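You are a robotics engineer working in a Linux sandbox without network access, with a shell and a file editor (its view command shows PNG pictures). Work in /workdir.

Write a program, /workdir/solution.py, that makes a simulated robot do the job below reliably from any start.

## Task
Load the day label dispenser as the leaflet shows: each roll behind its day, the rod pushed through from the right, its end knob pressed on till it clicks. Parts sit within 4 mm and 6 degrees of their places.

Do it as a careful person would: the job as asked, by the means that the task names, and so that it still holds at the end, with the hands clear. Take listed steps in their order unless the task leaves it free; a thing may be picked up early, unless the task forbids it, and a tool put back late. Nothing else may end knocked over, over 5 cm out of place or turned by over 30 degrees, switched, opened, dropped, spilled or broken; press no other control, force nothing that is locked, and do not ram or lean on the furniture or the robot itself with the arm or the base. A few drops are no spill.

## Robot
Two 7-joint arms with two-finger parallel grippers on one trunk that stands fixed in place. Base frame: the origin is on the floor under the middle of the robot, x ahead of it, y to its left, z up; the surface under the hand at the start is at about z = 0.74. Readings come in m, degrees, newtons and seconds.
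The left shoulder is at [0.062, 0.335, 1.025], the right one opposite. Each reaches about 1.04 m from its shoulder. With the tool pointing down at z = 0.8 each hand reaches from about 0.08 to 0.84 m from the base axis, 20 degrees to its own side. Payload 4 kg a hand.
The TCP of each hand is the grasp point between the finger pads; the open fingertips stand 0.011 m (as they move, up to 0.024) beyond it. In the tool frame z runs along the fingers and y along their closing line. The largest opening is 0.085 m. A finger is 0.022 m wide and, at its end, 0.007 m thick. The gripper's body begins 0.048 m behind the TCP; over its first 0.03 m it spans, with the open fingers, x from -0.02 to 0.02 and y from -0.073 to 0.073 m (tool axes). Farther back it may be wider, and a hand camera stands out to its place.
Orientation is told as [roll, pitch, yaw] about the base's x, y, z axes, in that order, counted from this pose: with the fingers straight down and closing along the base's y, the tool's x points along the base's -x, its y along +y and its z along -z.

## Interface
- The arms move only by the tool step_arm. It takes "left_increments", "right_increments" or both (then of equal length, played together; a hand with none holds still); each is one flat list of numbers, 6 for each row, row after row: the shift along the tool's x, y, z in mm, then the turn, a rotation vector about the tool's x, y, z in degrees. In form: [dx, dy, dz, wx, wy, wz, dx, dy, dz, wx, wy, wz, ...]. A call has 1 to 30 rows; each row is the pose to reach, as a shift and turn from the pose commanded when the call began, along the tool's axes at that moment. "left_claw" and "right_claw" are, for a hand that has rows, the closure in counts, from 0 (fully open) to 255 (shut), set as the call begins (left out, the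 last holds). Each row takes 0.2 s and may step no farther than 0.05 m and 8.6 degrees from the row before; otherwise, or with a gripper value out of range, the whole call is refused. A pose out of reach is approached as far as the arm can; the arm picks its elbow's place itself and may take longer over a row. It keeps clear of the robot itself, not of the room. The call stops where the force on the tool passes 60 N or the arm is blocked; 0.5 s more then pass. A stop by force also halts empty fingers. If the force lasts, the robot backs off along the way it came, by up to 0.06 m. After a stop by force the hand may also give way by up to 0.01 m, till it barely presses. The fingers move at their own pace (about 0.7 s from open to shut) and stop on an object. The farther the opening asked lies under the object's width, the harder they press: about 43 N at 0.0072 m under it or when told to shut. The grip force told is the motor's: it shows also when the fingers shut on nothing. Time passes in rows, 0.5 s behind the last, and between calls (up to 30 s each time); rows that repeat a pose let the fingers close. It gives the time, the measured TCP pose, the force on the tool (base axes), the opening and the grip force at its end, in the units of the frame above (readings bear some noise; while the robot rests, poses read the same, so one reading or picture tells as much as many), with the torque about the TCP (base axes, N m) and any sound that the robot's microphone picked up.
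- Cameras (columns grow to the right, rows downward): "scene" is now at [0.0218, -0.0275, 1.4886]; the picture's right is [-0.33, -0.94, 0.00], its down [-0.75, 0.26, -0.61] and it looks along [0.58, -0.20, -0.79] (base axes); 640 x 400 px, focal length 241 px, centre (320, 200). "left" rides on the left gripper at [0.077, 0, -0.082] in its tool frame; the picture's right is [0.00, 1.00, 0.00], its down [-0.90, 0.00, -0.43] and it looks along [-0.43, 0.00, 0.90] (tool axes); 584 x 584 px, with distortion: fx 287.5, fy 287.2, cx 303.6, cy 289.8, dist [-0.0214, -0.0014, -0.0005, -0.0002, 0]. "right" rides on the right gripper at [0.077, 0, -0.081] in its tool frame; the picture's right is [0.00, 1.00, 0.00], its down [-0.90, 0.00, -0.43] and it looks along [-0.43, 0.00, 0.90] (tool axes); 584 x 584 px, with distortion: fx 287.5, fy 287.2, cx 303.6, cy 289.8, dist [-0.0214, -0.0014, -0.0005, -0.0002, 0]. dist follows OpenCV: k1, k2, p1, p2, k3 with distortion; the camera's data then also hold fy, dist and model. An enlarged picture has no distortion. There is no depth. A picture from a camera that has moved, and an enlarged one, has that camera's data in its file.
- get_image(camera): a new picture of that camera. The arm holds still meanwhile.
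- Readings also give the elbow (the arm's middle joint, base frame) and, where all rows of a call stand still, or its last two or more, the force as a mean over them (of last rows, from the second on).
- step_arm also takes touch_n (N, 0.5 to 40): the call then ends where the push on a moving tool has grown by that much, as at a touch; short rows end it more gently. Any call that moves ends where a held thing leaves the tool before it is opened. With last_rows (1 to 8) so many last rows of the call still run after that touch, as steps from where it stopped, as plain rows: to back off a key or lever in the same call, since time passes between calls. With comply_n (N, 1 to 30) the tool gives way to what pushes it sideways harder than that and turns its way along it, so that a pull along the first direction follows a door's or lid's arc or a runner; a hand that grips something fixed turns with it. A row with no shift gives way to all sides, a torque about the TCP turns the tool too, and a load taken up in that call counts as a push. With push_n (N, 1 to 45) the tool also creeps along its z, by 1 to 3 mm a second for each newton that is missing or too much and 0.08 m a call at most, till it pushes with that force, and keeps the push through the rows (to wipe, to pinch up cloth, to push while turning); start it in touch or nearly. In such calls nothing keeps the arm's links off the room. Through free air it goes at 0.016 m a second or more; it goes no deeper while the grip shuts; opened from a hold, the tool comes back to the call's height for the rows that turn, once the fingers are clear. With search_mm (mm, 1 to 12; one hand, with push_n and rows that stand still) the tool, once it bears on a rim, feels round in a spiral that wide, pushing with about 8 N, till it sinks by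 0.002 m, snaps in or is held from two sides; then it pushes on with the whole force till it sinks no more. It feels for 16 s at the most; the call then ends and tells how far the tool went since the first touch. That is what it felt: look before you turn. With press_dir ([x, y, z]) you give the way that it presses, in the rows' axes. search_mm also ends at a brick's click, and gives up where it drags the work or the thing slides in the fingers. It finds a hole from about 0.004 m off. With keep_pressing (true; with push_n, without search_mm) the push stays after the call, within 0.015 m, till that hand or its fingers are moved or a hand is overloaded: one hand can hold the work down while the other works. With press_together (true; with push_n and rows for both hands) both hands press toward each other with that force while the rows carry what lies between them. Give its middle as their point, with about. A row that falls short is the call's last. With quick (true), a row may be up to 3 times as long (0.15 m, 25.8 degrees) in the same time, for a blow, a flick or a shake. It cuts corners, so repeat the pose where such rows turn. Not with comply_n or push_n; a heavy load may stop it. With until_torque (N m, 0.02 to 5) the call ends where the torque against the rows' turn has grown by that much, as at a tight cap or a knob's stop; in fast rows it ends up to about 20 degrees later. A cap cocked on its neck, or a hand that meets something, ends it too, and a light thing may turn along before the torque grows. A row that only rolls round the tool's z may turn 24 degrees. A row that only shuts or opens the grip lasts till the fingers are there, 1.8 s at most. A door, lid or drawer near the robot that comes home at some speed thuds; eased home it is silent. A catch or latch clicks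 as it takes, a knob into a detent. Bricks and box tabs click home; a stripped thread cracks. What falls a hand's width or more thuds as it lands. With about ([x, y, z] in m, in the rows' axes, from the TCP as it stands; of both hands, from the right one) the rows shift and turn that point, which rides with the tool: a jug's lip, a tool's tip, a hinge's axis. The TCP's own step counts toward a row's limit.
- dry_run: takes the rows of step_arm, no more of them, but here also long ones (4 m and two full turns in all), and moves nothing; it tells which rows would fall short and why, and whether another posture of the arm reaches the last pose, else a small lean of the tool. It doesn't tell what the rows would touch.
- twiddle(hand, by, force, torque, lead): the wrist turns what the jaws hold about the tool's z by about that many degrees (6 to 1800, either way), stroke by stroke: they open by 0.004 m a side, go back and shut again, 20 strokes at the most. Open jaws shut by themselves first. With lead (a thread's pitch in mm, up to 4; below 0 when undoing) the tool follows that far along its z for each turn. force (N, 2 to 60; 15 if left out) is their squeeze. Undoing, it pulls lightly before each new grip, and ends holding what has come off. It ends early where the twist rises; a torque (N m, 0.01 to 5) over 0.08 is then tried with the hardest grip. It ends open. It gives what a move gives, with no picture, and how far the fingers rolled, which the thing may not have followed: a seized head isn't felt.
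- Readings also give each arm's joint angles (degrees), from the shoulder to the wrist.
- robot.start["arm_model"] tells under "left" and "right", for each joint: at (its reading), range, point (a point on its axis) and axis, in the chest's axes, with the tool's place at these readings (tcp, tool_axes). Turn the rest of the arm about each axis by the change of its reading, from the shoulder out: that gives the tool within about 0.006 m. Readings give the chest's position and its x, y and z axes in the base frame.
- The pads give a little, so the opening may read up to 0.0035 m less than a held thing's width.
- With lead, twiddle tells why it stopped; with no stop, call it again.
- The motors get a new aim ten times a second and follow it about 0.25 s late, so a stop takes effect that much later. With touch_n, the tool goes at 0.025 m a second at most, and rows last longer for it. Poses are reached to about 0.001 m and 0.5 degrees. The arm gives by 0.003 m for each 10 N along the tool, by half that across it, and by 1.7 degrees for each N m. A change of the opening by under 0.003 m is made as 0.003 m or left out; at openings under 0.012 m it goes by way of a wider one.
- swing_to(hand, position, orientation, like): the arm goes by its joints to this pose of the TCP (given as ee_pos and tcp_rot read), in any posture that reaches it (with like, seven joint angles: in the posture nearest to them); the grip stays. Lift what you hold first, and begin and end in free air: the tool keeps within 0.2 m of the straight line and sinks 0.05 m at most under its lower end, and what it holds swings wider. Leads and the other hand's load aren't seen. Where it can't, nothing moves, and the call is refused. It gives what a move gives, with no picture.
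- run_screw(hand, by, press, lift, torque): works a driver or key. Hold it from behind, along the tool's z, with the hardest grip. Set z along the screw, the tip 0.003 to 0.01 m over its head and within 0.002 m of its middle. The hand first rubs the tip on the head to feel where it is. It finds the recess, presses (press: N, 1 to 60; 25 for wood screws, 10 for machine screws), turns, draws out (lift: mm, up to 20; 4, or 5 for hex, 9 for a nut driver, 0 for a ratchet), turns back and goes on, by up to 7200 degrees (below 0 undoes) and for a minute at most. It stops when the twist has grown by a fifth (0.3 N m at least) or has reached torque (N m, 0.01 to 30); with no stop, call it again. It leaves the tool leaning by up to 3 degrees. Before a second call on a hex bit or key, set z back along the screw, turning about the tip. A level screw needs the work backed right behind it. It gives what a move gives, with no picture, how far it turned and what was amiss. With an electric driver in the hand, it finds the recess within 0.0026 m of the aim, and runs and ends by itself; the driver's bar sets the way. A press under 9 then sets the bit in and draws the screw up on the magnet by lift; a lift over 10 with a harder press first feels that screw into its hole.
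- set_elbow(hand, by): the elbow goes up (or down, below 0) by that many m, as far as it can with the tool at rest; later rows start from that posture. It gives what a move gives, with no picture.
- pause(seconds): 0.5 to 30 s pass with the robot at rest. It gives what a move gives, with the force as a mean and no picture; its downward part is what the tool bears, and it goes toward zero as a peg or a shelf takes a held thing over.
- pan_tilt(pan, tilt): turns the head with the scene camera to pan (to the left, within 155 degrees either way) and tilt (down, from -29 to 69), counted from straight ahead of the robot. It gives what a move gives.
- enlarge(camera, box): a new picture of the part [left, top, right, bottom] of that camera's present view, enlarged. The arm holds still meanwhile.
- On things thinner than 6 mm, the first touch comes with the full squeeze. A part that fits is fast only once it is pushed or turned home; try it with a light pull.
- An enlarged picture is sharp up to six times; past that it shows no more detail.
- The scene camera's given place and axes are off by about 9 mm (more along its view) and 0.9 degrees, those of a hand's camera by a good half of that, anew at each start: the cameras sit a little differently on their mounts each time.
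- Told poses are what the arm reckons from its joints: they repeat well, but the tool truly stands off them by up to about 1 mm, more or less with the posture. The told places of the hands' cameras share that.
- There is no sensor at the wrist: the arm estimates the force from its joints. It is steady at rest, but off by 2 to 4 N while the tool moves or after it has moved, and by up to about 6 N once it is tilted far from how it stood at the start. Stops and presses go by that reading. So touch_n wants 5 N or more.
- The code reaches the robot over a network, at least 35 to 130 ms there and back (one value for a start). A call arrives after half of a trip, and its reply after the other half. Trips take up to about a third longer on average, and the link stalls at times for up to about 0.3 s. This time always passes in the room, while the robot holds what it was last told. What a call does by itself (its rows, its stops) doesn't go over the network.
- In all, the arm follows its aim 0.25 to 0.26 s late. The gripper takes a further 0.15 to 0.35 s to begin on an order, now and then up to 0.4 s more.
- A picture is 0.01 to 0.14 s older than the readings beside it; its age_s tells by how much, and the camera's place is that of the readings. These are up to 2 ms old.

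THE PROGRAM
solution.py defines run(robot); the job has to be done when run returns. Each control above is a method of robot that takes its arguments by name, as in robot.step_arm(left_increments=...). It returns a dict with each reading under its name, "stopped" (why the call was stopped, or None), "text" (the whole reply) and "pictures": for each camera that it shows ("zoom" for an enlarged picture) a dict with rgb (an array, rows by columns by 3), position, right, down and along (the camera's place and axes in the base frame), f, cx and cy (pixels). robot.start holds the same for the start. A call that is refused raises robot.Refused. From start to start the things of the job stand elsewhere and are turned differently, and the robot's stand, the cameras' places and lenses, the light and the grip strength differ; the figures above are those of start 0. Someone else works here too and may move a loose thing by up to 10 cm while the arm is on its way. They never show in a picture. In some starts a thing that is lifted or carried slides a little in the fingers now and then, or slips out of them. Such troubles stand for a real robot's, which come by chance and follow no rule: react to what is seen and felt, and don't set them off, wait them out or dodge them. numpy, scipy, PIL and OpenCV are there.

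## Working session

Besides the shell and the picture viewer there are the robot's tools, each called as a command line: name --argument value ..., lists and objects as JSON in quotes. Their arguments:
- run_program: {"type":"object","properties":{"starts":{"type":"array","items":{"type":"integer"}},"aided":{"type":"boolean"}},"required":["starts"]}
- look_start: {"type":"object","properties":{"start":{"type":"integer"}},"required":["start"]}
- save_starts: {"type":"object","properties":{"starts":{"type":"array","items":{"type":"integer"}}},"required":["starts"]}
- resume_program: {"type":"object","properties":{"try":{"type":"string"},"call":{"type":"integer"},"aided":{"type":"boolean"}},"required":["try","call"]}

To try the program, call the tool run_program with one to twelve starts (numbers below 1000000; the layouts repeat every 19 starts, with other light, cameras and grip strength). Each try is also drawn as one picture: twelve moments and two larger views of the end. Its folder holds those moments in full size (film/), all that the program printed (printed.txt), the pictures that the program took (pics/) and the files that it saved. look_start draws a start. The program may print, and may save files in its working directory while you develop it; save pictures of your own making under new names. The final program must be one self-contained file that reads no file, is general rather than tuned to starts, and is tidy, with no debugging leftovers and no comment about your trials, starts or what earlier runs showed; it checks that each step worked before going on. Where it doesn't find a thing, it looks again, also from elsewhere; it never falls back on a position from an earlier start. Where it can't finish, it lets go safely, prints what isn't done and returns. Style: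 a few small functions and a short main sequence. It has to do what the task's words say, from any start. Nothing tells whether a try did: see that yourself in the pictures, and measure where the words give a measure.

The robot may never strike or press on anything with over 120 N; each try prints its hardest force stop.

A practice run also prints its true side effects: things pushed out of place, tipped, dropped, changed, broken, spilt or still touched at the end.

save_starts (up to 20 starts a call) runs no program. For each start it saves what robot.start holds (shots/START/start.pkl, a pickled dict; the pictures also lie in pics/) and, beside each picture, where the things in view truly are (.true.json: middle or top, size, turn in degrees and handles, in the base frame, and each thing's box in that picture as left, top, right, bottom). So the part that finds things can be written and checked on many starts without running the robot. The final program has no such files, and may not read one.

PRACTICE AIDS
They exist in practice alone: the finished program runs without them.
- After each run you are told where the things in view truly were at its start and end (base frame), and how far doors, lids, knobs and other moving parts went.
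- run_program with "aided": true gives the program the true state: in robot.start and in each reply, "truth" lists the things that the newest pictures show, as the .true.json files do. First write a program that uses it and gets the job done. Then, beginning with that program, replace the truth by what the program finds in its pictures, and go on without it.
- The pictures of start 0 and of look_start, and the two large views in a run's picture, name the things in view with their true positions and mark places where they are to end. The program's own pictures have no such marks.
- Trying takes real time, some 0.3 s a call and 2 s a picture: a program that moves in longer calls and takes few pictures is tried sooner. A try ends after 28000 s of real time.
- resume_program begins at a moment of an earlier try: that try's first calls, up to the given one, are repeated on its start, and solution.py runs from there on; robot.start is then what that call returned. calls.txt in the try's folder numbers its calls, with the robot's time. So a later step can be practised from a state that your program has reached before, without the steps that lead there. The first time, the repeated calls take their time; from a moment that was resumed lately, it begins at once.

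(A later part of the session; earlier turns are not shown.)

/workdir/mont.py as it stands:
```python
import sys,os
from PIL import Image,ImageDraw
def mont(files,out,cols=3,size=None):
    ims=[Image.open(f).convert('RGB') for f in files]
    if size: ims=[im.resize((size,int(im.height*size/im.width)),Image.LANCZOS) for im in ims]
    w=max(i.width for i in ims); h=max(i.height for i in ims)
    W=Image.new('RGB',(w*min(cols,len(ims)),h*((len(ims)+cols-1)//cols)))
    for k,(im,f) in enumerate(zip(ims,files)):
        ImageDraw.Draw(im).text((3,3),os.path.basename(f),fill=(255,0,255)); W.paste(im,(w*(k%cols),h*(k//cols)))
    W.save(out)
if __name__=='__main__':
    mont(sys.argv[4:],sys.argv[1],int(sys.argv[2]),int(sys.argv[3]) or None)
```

View /tmp/a.png

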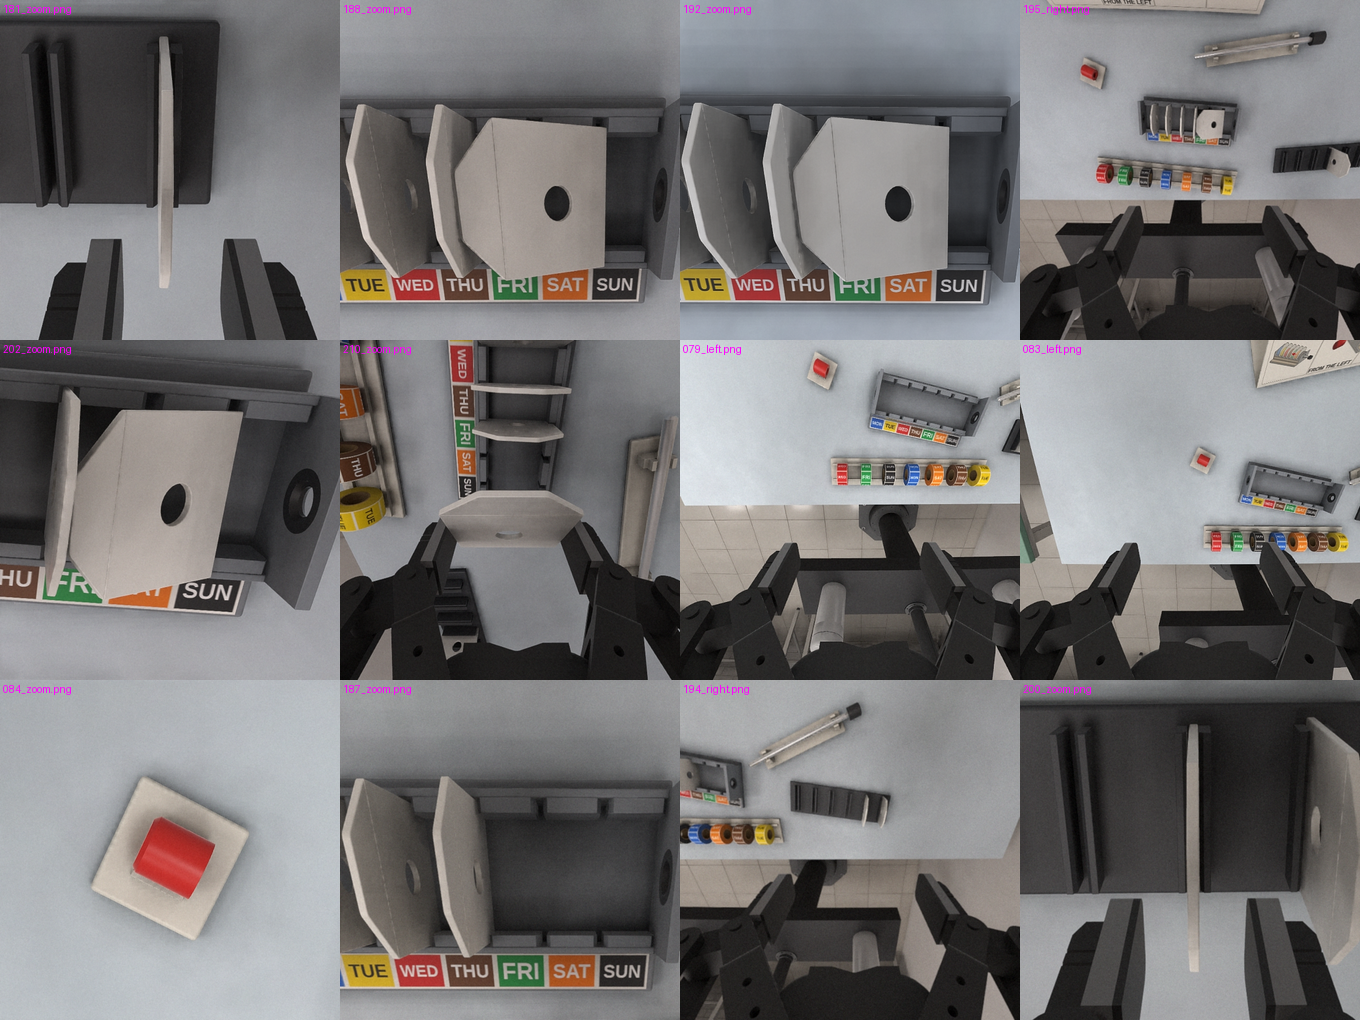

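run_program --starts '[5026,5027,5028,5029,5030,5031,5032,5033,5034]' --aided false

```text
start 5026: the program ran to its end; ended at 700 s after 414 calls; force stops 0; side effects: none; picture: runs/078_start5026/film.png
truly, at the start (base frame, m): label dispenser middle [0.605, 0.03, 0.768], turned -88.0 degrees; roll divider middle [0.603, -0.193, 0.786], turned -94.0 degrees; roll divider middle [0.6, -0.235, 0.786], turned -94.0 degrees; roll divider middle [0.597, -0.277, 0.786], turned -94.0 degrees; roll divider middle [0.595, -0.319, 0.786], turned -94.0 degrees; roll divider middle [0.592, -0.361, 0.786], turned -94.0 degrees; roll divider middle [0.589, -0.403, 0.786], turned -94.0 degrees; monday label roll middle [0.452, 0.141, 0.773], turned -86.0 degrees; tuesday label roll middle [0.479, -0.024, 0.773], turned -86.0 degrees; wednesday label roll middle [0.426, 0.307, 0.773], turned -86.0 degrees; thursday label roll middle [0.47, 0.031, 0.773], turned -86.0 degrees; friday label roll middle [0.434, 0.252, 0.773], turned -86.0 degrees; saturday label roll middle [0.461, 0.086, 0.773], turned -86.0 degrees; sunday label roll middle [0.443, 0.197, 0.773], turned -86.0 degrees; dispenser rod middle [0.69, -0.316, 0.767], turned 180.0 degrees; end knob middle [0.571, 0.254, 0.76], turned -26.0 degrees
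truly, at the end (base frame, m): label dispenser middle [0.604, 0.035, 0.768], turned -88.0 degrees; roll divider middle [0.615, -0.043, 0.788], turned -88.0 degrees; roll divider middle [0.61, 0.113, 0.788], turned -88.0 degrees; roll divider middle [0.612, 0.082, 0.788], turned -88.0 degrees; roll divider middle [0.615, -0.011, 0.788], turned -88.0 degrees; monday label roll middle [0.608, 0.127, 0.776], turned 2.0 degrees; tuesday label roll middle [0.609, 0.097, 0.776], turned 2.0 degrees; wednesday label roll middle [0.612, 0.066, 0.776], turned -178.0 degrees; thursday label roll middle [0.613, 0.034, 0.776], turned -178.0 degrees; friday label roll middle [0.616, 0.004, 0.776], turned -178.0 degrees; saturday label roll middle [0.616, -0.028, 0.776], turned -178.0 degrees; sunday label roll middle [0.618, -0.058, 0.776], turned -178.0 degrees; dispenser rod middle [0.613, 0.029, 0.777], turned -178.0 degrees; end knob middle [0.609, 0.163, 0.777], turned 2.0 degrees; divider stand middle [0.596, -0.299, 0.751], turned -94.0 degrees; knob rest middle [0.57, 0.255, 0.745], turned -116.0 degrees

start 5027: the program ran to its end; ended at 640 s after 404 calls; force stops 0; side effects: none; picture: runs/078_start5027/film.png
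truly, at the start (base frame, m): label dispenser middle [0.592, 0.182, 0.768], turned -100.0 degrees; roll divider middle [0.561, -0.079, 0.786], turned -116.0 degrees; roll divider middle [0.542, -0.117, 0.786], turned -116.0 degrees; roll divider middle [0.524, -0.154, 0.786], turned -116.0 degrees; roll divider middle [0.505, -0.192, 0.786], turned -116.0 degrees; roll divider middle [0.487, -0.23, 0.786], turned -116.0 degrees; roll divider middle [0.468, -0.268, 0.786], turned -116.0 degrees; monday label roll middle [0.428, 0.215, 0.773], turned 0.0 degrees; tuesday label roll middle [0.425, 0.047, 0.773], turned 0.0 degrees; wednesday label roll middle [0.431, 0.382, 0.773], turned 0.0 degrees; thursday label roll middle [0.426, 0.103, 0.773], turned 0.0 degrees; friday label roll middle [0.43, 0.326, 0.773], turned 0.0 degrees; saturday label roll middle [0.427, 0.159, 0.773], turned 0.0 degrees; sunday label roll middle [0.429, 0.271, 0.773], turned 0.0 degrees; dispenser rod middle [0.694, -0.127, 0.767], turned -170.0 degrees; end knob middle [0.685, 0.414, 0.76], turned 3.0 degrees
truly, at the end (base frame, m): label dispenser middle [0.592, 0.189, 0.768], turned -99.0 degrees; roll divider middle [0.594, 0.142, 0.788], turned -99.0 degrees; roll divider middle [0.614, 0.264, 0.788], turned -99.0 degrees; roll divider middle [0.608, 0.234, 0.788], turned -99.0 degrees; roll divider middle [0.604, 0.203, 0.788], turned -99.0 degrees; roll divider middle [0.599, 0.173, 0.788], turned -99.0 degrees; roll divider middle [0.588, 0.112, 0.788], turned -99.0 degrees; monday label roll middle [0.615, 0.28, 0.776], turned -9.0 degrees; tuesday label roll middle [0.612, 0.248, 0.776], turned -9.0 degrees; wednesday label roll middle [0.604, 0.218, 0.776], turned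 -9.0 degrees; thursday label roll middle [0.601, 0.187, 0.776], turned 171.0 degrees; friday label roll middle [0.597, 0.155, 0.775], turned 168.0 degrees; saturday label roll middle [0.592, 0.126, 0.776], turned -9.0 degrees; sunday label roll middle [0.588, 0.096, 0.776], turned 170.0 degrees; dispenser rod middle [0.6, 0.182, 0.777], turned 171.0 degrees; end knob middle [0.622, 0.314, 0.777], turned -9.0 degrees

start 5028: the program ran to its end; ended at 664 s after 424 calls; force stops 0; side effects: none; picture: runs/078_start5028/film.png
truly, at the start (base frame, m): label dispenser middle [0.73, 0.103, 0.768], turned -85.0 degrees; roll divider middle [0.629, -0.068, 0.786], turned -76.0 degrees; roll divider middle [0.639, -0.109, 0.786], turned -76.0 degrees; roll divider middle [0.649, -0.149, 0.786], turned -76.0 degrees; roll divider middle [0.659, -0.19, 0.786], turned -76.0 degrees; roll divider middle [0.669, -0.231, 0.786], turned -76.0 degrees; roll divider middle [0.679, -0.272, 0.786], turned -76.0 degrees; monday label roll middle [0.558, 0.227, 0.773], turned -88.0 degrees; tuesday label roll middle [0.562, 0.059, 0.773], turned -88.0 degrees; wednesday label roll middle [0.554, 0.395, 0.773], turned -89.0 degrees; thursday label roll middle [0.561, 0.115, 0.773], turned -89.0 degrees; friday label roll middle [0.556, 0.339, 0.773], turned -88.0 degrees; saturday label roll middle [0.559, 0.171, 0.773], turned -88.0 degrees; sunday label roll middle [0.557, 0.283, 0.773], turned -89.0 degrees; dispenser rod middle [0.856, -0.035, 0.767], turned -170.0 degrees; end knob middle [0.851, 0.27, 0.76], turned -26.0 degrees
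truly, at the end (base frame, m): label dispenser middle [0.729, 0.103, 0.768], turned -85.0 degrees; roll divider middle [0.743, 0.058, 0.788], turned -85.0 degrees; roll divider middle [0.746, 0.027, 0.788], turned -85.0 degrees; roll divider middle [0.732, 0.181, 0.788], turned -85.0 degrees; roll divider middle [0.735, 0.151, 0.788], turned -85.0 degrees; roll divider middle [0.737, 0.12, 0.788], turned -85.0 degrees; monday label roll middle [0.731, 0.197, 0.776], turned -175.0 degrees; tuesday label roll middle [0.733, 0.166, 0.776], turned -174.0 degrees; wednesday label roll middle [0.737, 0.134, 0.776], turned -175.0 degrees; thursday label roll middle [0.741, 0.105, 0.775], turned -177.0 degrees; friday label roll middle [0.744, 0.074, 0.775], turned 5.0 degrees; saturday label roll middle [0.747, 0.043, 0.776], turned 5.0 degrees; sunday label roll middle [0.75, 0.011, 0.776], turned 5.0 degrees; dispenser rod middle [0.74, 0.098, 0.777], turned 5.0 degrees; end knob middle [0.727, 0.232, 0.777], turned 5.0 degrees; roll rest middle [0.558, 0.227, 0.746], turned -89.0 degrees

start 5029: the program ran to its end; ended at 678 s after 421 calls; force stops 0; side effects: none; picture: runs/078_start5029/film.png
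truly, at the start (base frame, m): label dispenser middle [0.57, 0.064, 0.768], turned -84.0 degrees; roll divider middle [0.507, -0.105, 0.786], turned -92.0 degrees; roll divider middle [0.505, -0.147, 0.786], turned -92.0 degrees; roll divider middle [0.503, -0.189, 0.786], turned -92.0 degrees; roll divider middle [0.501, -0.231, 0.786], turned -92.0 degrees; roll divider middle [0.5, -0.273, 0.786], turned -92.0 degrees; roll divider middle [0.498, -0.315, 0.786], turned -92.0 degrees; monday label roll middle [0.4, 0.205, 0.773], turned -86.0 degrees; tuesday label roll middle [0.417, 0.038, 0.773], turned -86.0 degrees; wednesday label roll middle [0.383, 0.372, 0.773], turned -86.0 degrees; thursday label roll middle [0.411, 0.094, 0.773], turned -86.0 degrees; friday label roll middle [0.388, 0.317, 0.773], turned -86.0 degrees; saturday label roll middle [0.406, 0.149, 0.773], turned -86.0 degrees; sunday label roll middle [0.394, 0.261, 0.773], turned -86.0 degrees; dispenser rod middle [0.614, -0.224, 0.767], turned -168.0 degrees; end knob middle [0.509, 0.321, 0.76], turned 12.0 degrees
truly, at the end (base frame, m): label dispenser middle [0.568, 0.071, 0.768], turned -95.0 degrees; roll divider middle [0.585, 0.147, 0.788], turned -96.0 degrees; roll divider middle [0.571, -0.007, 0.788], turned -95.0 degrees; roll divider middle [0.582, 0.117, 0.788], turned -96.0 degrees; roll divider middle [0.58, 0.086, 0.788], turned -95.0 degrees; roll divider middle [0.576, 0.054, 0.788], turned -95.0 degrees; roll divider middle [0.573, 0.024, 0.788], turned -96.0 degrees; monday label roll middle [0.584, 0.163, 0.776], turned -5.0 degrees; tuesday label roll middle [0.583, 0.131, 0.776], turned -6.0 degrees; wednesday label roll middle [0.58, 0.1, 0.776], turned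 -5.0 degrees; thursday label roll middle [0.577, 0.07, 0.776], turned 175.0 degrees; friday label roll middle [0.575, 0.039, 0.776], turned 174.0 degrees; saturday label roll middle [0.572, 0.008, 0.776], turned -5.0 degrees; sunday label roll middle [0.569, -0.022, 0.776], turned 175.0 degrees; dispenser rod middle [0.577, 0.064, 0.777], turned 175.0 degrees; end knob middle [0.589, 0.198, 0.777], turned -5.0 degrees

start 5030: the program ran to its end; ended at 677 s after 410 calls; force stops 0; side effects: none; picture: runs/078_start5030/film.png
truly, at the start (base frame, m): label dispenser middle [0.683, 0.002, 0.768], turned -93.0 degrees; roll divider middle [0.503, -0.114, 0.786], turned -93.0 degrees; roll divider middle [0.501, -0.156, 0.786], turned -93.0 degrees; roll divider middle [0.499, -0.198, 0.786], turned -93.0 degrees; roll divider middle [0.497, -0.24, 0.786], turned -93.0 degrees; roll divider middle [0.495, -0.282, 0.786], turned -93.0 degrees; roll divider middle [0.493, -0.324, 0.786], turned -93.0 degrees; monday label roll middle [0.504, 0.217, 0.773], turned -89.0 degrees; tuesday label roll middle [0.515, 0.049, 0.773], turned -89.0 degrees; wednesday label roll middle [0.492, 0.384, 0.773], turned -90.0 degrees; thursday label roll middle [0.511, 0.105, 0.773], turned -90.0 degrees; friday label roll middle [0.496, 0.329, 0.773], turned -89.0 degrees; saturday label roll middle [0.508, 0.161, 0.773], turned -89.0 degrees; sunday label roll middle [0.5, 0.273, 0.773], turned -90.0 degrees; dispenser rod middle [0.723, -0.268, 0.767], turned 176.0 degrees; end knob middle [0.767, 0.171, 0.76], turned 19.0 degrees
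truly, at the end (base frame, m): label dispenser middle [0.682, 0.006, 0.768], turned -92.0 degrees; roll divider middle [0.688, -0.072, 0.788], turned -92.0 degrees; roll divider middle [0.694, 0.083, 0.788], turned -92.0 degrees; roll divider middle [0.693, 0.052, 0.788], turned -92.0 degrees; roll divider middle [0.692, 0.022, 0.788], turned -92.0 degrees; roll divider middle [0.69, -0.01, 0.788], turned -92.0 degrees; monday label roll middle [0.695, 0.098, 0.776], turned -2.0 degrees; tuesday label roll middle [0.694, 0.067, 0.776], turned -2.0 degrees; wednesday label roll middle [0.693, 0.036, 0.776], turned 179.0 degrees; thursday label roll middle [0.692, 0.005, 0.776], turned -2.0 degrees; friday label roll middle [0.693, -0.026, 0.776], turned -2.0 degrees; saturday label roll middle [0.69, -0.056, 0.776], turned 178.0 degrees; sunday label roll middle [0.69, -0.086, 0.776], turned -3.0 degrees; dispenser rod middle [0.691, 0.0, 0.777], turned 178.0 degrees; end knob middle [0.696, 0.134, 0.777], turned -2.0 degrees; divider stand middle [0.498, -0.219, 0.751], turned -93.0 degrees

start 5031: the program ran to its end; ended at 640 s after 404 calls; force stops 0; side effects: none; picture: runs/078_start5031/film.png
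truly, at the start (base frame, m): label dispenser middle [0.63, 0.131, 0.768], turned -97.0 degrees; roll divider middle [0.537, -0.113, 0.786], turned -60.0 degrees; roll divider middle [0.558, -0.15, 0.786], turned -60.0 degrees; roll divider middle [0.578, -0.186, 0.786], turned -60.0 degrees; roll divider middle [0.599, -0.222, 0.786], turned -60.0 degrees; roll divider middle [0.62, -0.259, 0.786], turned -60.0 degrees; roll divider middle [0.641, -0.295, 0.786], turned -60.0 degrees; monday label roll middle [0.497, 0.216, 0.773], turned 0.0 degrees; tuesday label roll middle [0.49, 0.048, 0.773], turned 0.0 degrees; wednesday label roll middle [0.504, 0.384, 0.773], turned 0.0 degrees; thursday label roll middle [0.492, 0.104, 0.773], turned 0.0 degrees; friday label roll middle [0.502, 0.328, 0.773], turned 0.0 degrees; saturday label roll middle [0.495, 0.16, 0.773], turned 0.0 degrees; sunday label roll middle [0.5, 0.272, 0.773], turned 0.0 degrees; dispenser rod middle [0.733, -0.162, 0.767], turned -174.0 degrees; end knob middle [0.653, 0.303, 0.76], turned -20.0 degrees
truly, at the end (base frame, m): label dispenser middle [0.629, 0.137, 0.768], turned -96.0 degrees; roll divider middle [0.647, 0.213, 0.788], turned -97.0 degrees; roll divider middle [0.643, 0.182, 0.788], turned -96.0 degrees; roll divider middle [0.639, 0.152, 0.788], turned -97.0 degrees; roll divider middle [0.636, 0.121, 0.788], turned -96.0 degrees; roll divider middle [0.633, 0.09, 0.788], turned -97.0 degrees; roll divider middle [0.629, 0.06, 0.788], turned -96.0 degrees; monday label roll middle [0.646, 0.229, 0.776], turned -6.0 degrees; tuesday label roll middle [0.643, 0.197, 0.776], turned -6.0 degrees; wednesday label roll middle [0.641, 0.166, 0.776], turned 173.0 degrees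; thursday label roll middle [0.639, 0.135, 0.776], turned 174.0 degrees; friday label roll middle [0.635, 0.105, 0.776], turned 174.0 degrees; saturday label roll middle [0.631, 0.074, 0.776], turned 174.0 degrees; sunday label roll middle [0.629, 0.044, 0.776], turned 174.0 degrees; dispenser rod middle [0.637, 0.13, 0.777], turned 174.0 degrees; end knob middle [0.652, 0.263, 0.777], turned -6.0 degrees

start 5032: the program ran to its end; ended at 783 s after 421 calls; force stops 0; side effects: none; picture: runs/078_start5032/film.png
truly, at the start (base frame, m): label dispenser middle [0.668, 0.119, 0.768], turned -65.0 degrees; roll divider middle [0.426, -0.046, 0.786], turned -87.0 degrees; roll divider middle [0.428, -0.088, 0.786], turned -87.0 degrees; roll divider middle [0.43, -0.13, 0.786], turned -87.0 degrees; roll divider middle [0.432, -0.172, 0.786], turned -87.0 degrees; roll divider middle [0.434, -0.214, 0.786], turned -87.0 degrees; roll divider middle [0.436, -0.256, 0.786], turned -87.0 degrees; monday label roll middle [0.5, 0.22, 0.773], turned -88.0 degrees; tuesday label roll middle [0.515, 0.053, 0.773], turned -88.0 degrees; wednesday label roll middle [0.485, 0.388, 0.773], turned -88.0 degrees; thursday label roll middle [0.51, 0.109, 0.773], turned -88.0 degrees; friday label roll middle [0.49, 0.332, 0.773], turned -88.0 degrees; saturday label roll middle [0.505, 0.164, 0.773], turned -88.0 degrees; sunday label roll middle [0.495, 0.276, 0.773], turned -88.0 degrees; dispenser rod middle [0.693, -0.201, 0.767], turned 165.0 degrees; end knob middle [0.698, 0.349, 0.76], turned -32.0 degrees
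truly, at the end (base frame, m): label dispenser middle [0.668, 0.119, 0.768], turned -65.0 degrees; roll divider middle [0.644, 0.193, 0.788], turned -65.0 degrees; roll divider middle [0.657, 0.165, 0.788], turned -65.0 degrees; roll divider middle [0.67, 0.138, 0.788], turned -65.0 degrees; roll divider middle [0.684, 0.109, 0.788], turned -65.0 degrees; roll divider middle [0.697, 0.081, 0.788], turned -65.0 degrees; roll divider middle [0.711, 0.053, 0.788], turned -65.0 degrees; monday label roll middle [0.638, 0.207, 0.776], turned -155.0 degrees; tuesday label roll middle [0.651, 0.178, 0.776], turned 26.0 degrees; wednesday label roll middle [0.663, 0.151, 0.776], turned 26.0 degrees; thursday label roll middle [0.677, 0.123, 0.776], turned -156.0 degrees; friday label roll middle [0.69, 0.095, 0.776], turned 26.0 degrees; saturday label roll middle [0.703, 0.067, 0.776], turned 25.0 degrees; sunday label roll middle [0.717, 0.039, 0.776], turned 25.0 degrees; dispenser rod middle [0.68, 0.118, 0.777], turned -155.0 degrees; end knob middle [0.622, 0.239, 0.777], turned 25.0 degrees

start 5033: the program ran to its end; ended at 682 s after 416 calls; force stops 0; side effects: none; picture: runs/078_start5033/film.png
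truly, at the start (base frame, m): label dispenser middle [0.5, 0.069, 0.768], turned -90.0 degrees; roll divider middle [0.4, -0.195, 0.786], turned -88.0 degrees; roll divider middle [0.401, -0.237, 0.786], turned -88.0 degrees; roll divider middle [0.402, -0.279, 0.786], turned -88.0 degrees; roll divider middle [0.404, -0.321, 0.786], turned -88.0 degrees; roll divider middle [0.405, -0.363, 0.786], turned -88.0 degrees; roll divider middle [0.406, -0.405, 0.786], turned -88.0 degrees; monday label roll middle [0.349, 0.198, 0.773], turned -88.0 degrees; tuesday label roll middle [0.358, 0.031, 0.773], turned -88.0 degrees; wednesday label roll middle [0.34, 0.366, 0.773], turned -89.0 degrees; thursday label roll middle [0.355, 0.086, 0.773], turned -89.0 degrees; friday label roll middle [0.343, 0.31, 0.773], turned -88.0 degrees; saturday label roll middle [0.352, 0.142, 0.773], turned -88.0 degrees; sunday label roll middle [0.346, 0.254, 0.773], turned -90.0 degrees; dispenser rod middle [0.516, -0.273, 0.767], turned -164.0 degrees; end knob middle [0.667, 0.21, 0.76], turned -34.0 degrees
truly, at the end (base frame, m): label dispenser middle [0.502, 0.076, 0.768], turned -103.0 degrees; roll divider middle [0.529, 0.149, 0.788], turned -103.0 degrees; roll divider middle [0.521, 0.119, 0.788], turned -103.0 degrees; roll divider middle [0.514, 0.089, 0.788], turned -102.0 degrees; roll divider middle [0.508, 0.059, 0.788], turned -103.0 degrees; roll divider middle [0.501, 0.028, 0.788], turned -103.0 degrees; roll divider middle [0.494, -0.002, 0.788], turned -103.0 degrees; monday label roll middle [0.532, 0.164, 0.775], turned 165.0 degrees; tuesday label roll middle [0.523, 0.133, 0.776], turned -13.0 degrees; wednesday label roll middle [0.516, 0.104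, 0.776], turned -14.0 degrees; thursday label roll middle [0.512, 0.073, 0.776], turned 167.0 degrees; friday label roll middle [0.506, 0.042, 0.776], turned 167.0 degrees; saturday label roll middle [0.498, 0.013, 0.776], turned -12.0 degrees; sunday label roll middle [0.491, -0.017, 0.776], turned 166.0 degrees; dispenser rod middle [0.51, 0.068, 0.777], turned 167.0 degrees; end knob middle [0.539, 0.198, 0.777], turned -13.0 degrees

start 5034: the program ran to its end; ended at 793 s after 432 calls; force stops 0; side effects: none; picture: runs/078_start5034/film.png
truly, at the start (base frame, m): label dispenser middle [0.615, -0.024, 0.768], turned 96.0 degrees; roll divider middle [0.537, -0.199, 0.786], turned -92.0 degrees; roll divider middle [0.535, -0.241, 0.786], turned -92.0 degrees; roll divider middle [0.534, -0.283, 0.786], turned -92.0 degrees; roll divider middle [0.532, -0.325, 0.786], turned -92.0 degrees; roll divider middle [0.53, -0.367, 0.786], turned -92.0 degrees; roll divider middle [0.529, -0.409, 0.786], turned -92.0 degrees; monday label roll middle [0.446, 0.147, 0.773], turned -86.0 degrees; tuesday label roll middle [0.461, -0.02, 0.773], turned -86.0 degrees; wednesday label roll middle [0.431, 0.315, 0.773], turned -86.0 degrees; thursday label roll middle [0.456, 0.036, 0.773], turned -86.0 degrees; friday label roll middle [0.436, 0.259, 0.773], turned -86.0 degrees; saturday label roll middle [0.451, 0.091, 0.773], turned -86.0 degrees; sunday label roll middle [0.441, 0.203, 0.773], turned -86.0 degrees; dispenser rod middle [0.757, -0.285, 0.767], turned 170.0 degrees; end knob middle [0.747, 0.258, 0.76], turned -30.0 degrees
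truly, at the end (base frame, m): label dispenser middle [0.598, -0.025, 0.768], turned -85.0 degrees; roll divider middle [0.601, 0.053, 0.788], turned -85.0 degrees; roll divider middle [0.604, 0.022, 0.788], turned -85.0 degrees; roll divider middle [0.607, -0.009, 0.788], turned -85.0 degrees; roll divider middle [0.61, -0.04, 0.788], turned -85.0 degrees; roll divider middle [0.612, -0.071, 0.788], turned -85.0 degrees; roll divider middle [0.615, -0.101, 0.788], turned -85.0 degrees; monday label roll middle [0.6, 0.068, 0.776], turned 5.0 degrees; tuesday label roll middle [0.603, 0.038, 0.776], turned -175.0 degrees; wednesday label roll middle [0.605, 0.006, 0.776], turned 5.0 degrees; thursday label roll middle [0.608, -0.025, 0.776], turned 6.0 degrees; friday label roll middle [0.612, -0.056, 0.776], turned -175.0 degrees; saturday label roll middle [0.614, -0.086, 0.776], turned 5.0 degrees; sunday label roll middle [0.616, -0.117, 0.776], turned 5.0 degrees; dispenser rod middle [0.609, -0.031, 0.777], turned -175.0 degrees; end knob middle [0.596, 0.103, 0.777], turned 5.0 degrees
```

```bash
cd /workdir; cmp solution.py final_E.py && echo same; for r in runs/078_*; do echo $r $(awk '$NF=="get_image"{n++; if(n>6) printf "%s ", $1}' $r/calls.txt) "| printed:" $(cat $r/printed.txt | wc -c); done; python mont.py /tmp/a.png 3 460 $(for s in 5026 5028 5030; do ls runs/078_start$s/pics/*.png | sort -V | tail -2 | head -1; done)
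```

```text
same
runs/078_start5026 | printed: 0
runs/078_start5027 | printed: 0
runs/078_start5028 | printed: 0
runs/078_start5029 | printed: 0
runs/078_start5030 | printed: 0
runs/078_start5031 | printed: 0
runs/078_start5032 | printed: 0
runs/078_start5033 | printed: 0
runs/078_start5034 65 | printed: 0
```

View /tmp/a.png

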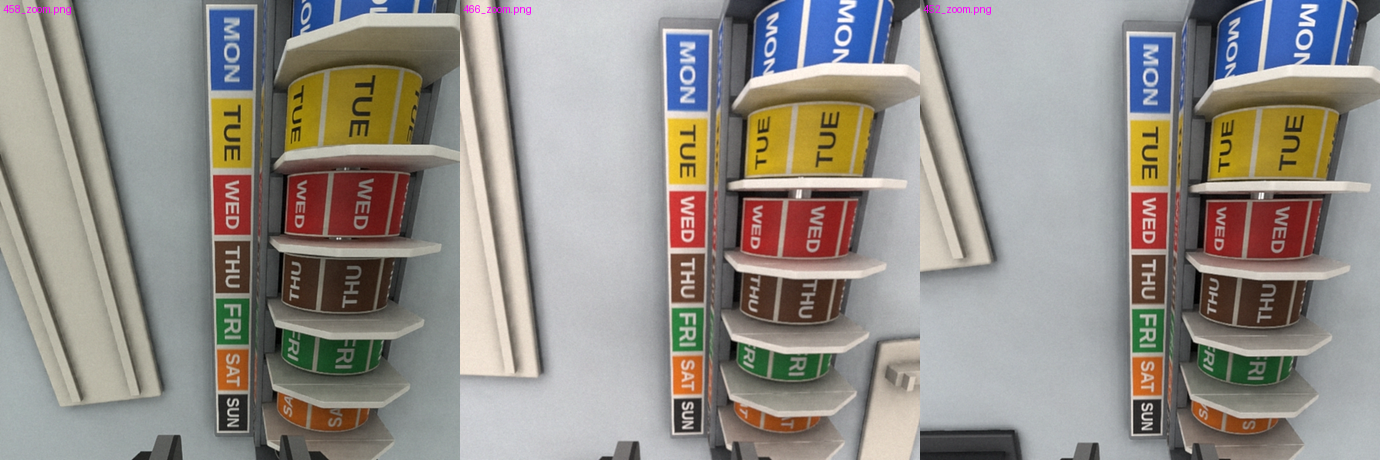

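View /workdir/runs/078_start5034/film.png

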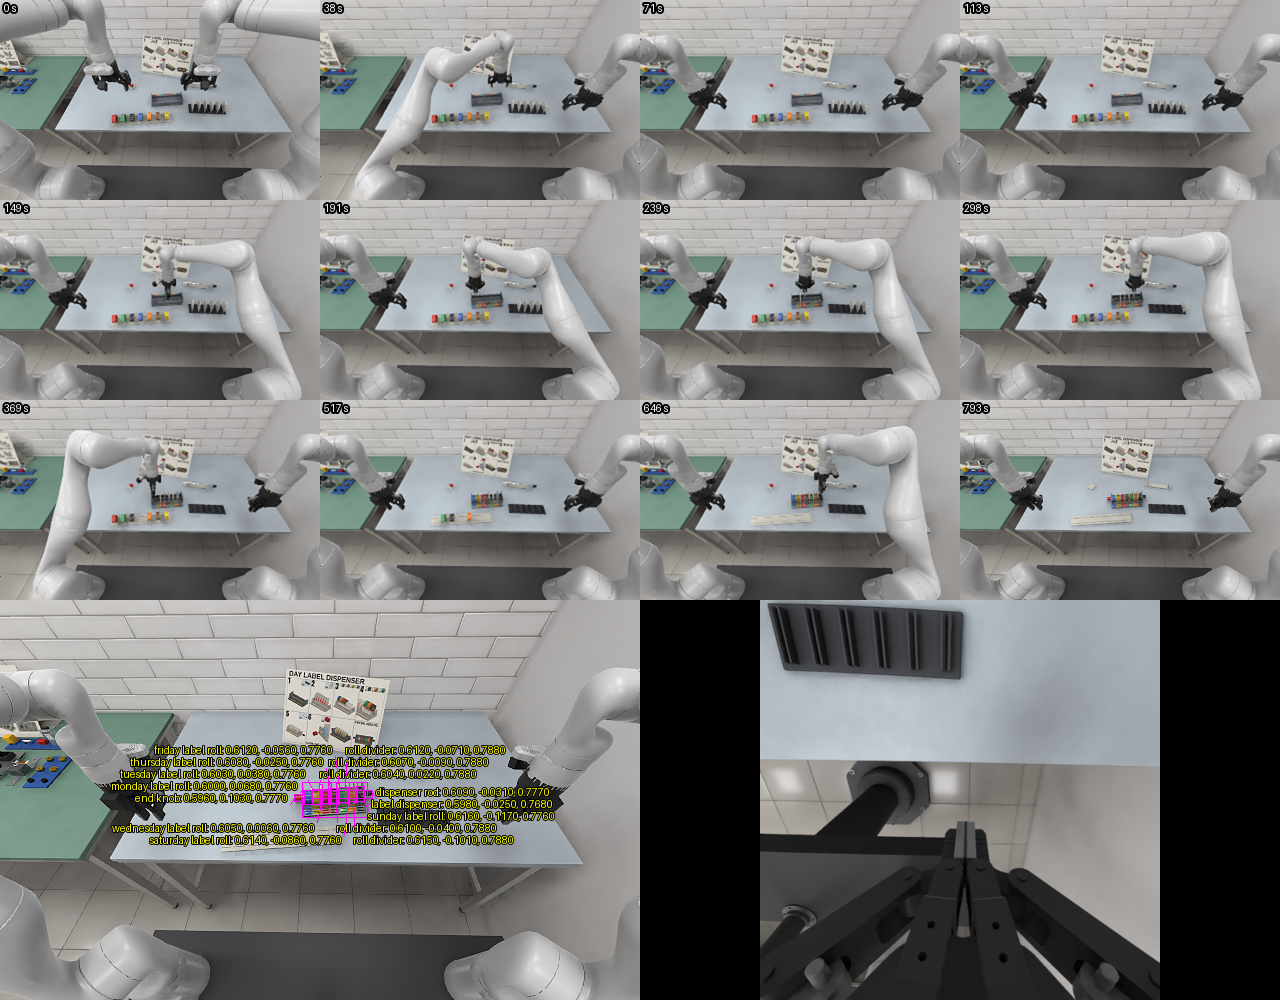

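```bash
cd /workdir && wc -l solution.py && (f=$(find /workdir -name final_E.py | head -1); echo $f; cmp solution.py "$f" && echo identical) && python3 -m py_compile solution.py && echo compiles && grep -nE "open\(|pickle|truth|imread|imwrite" solution.py | head
```

```text
1610 solution.py
/workdir/final_E.py
identical
compiles
```

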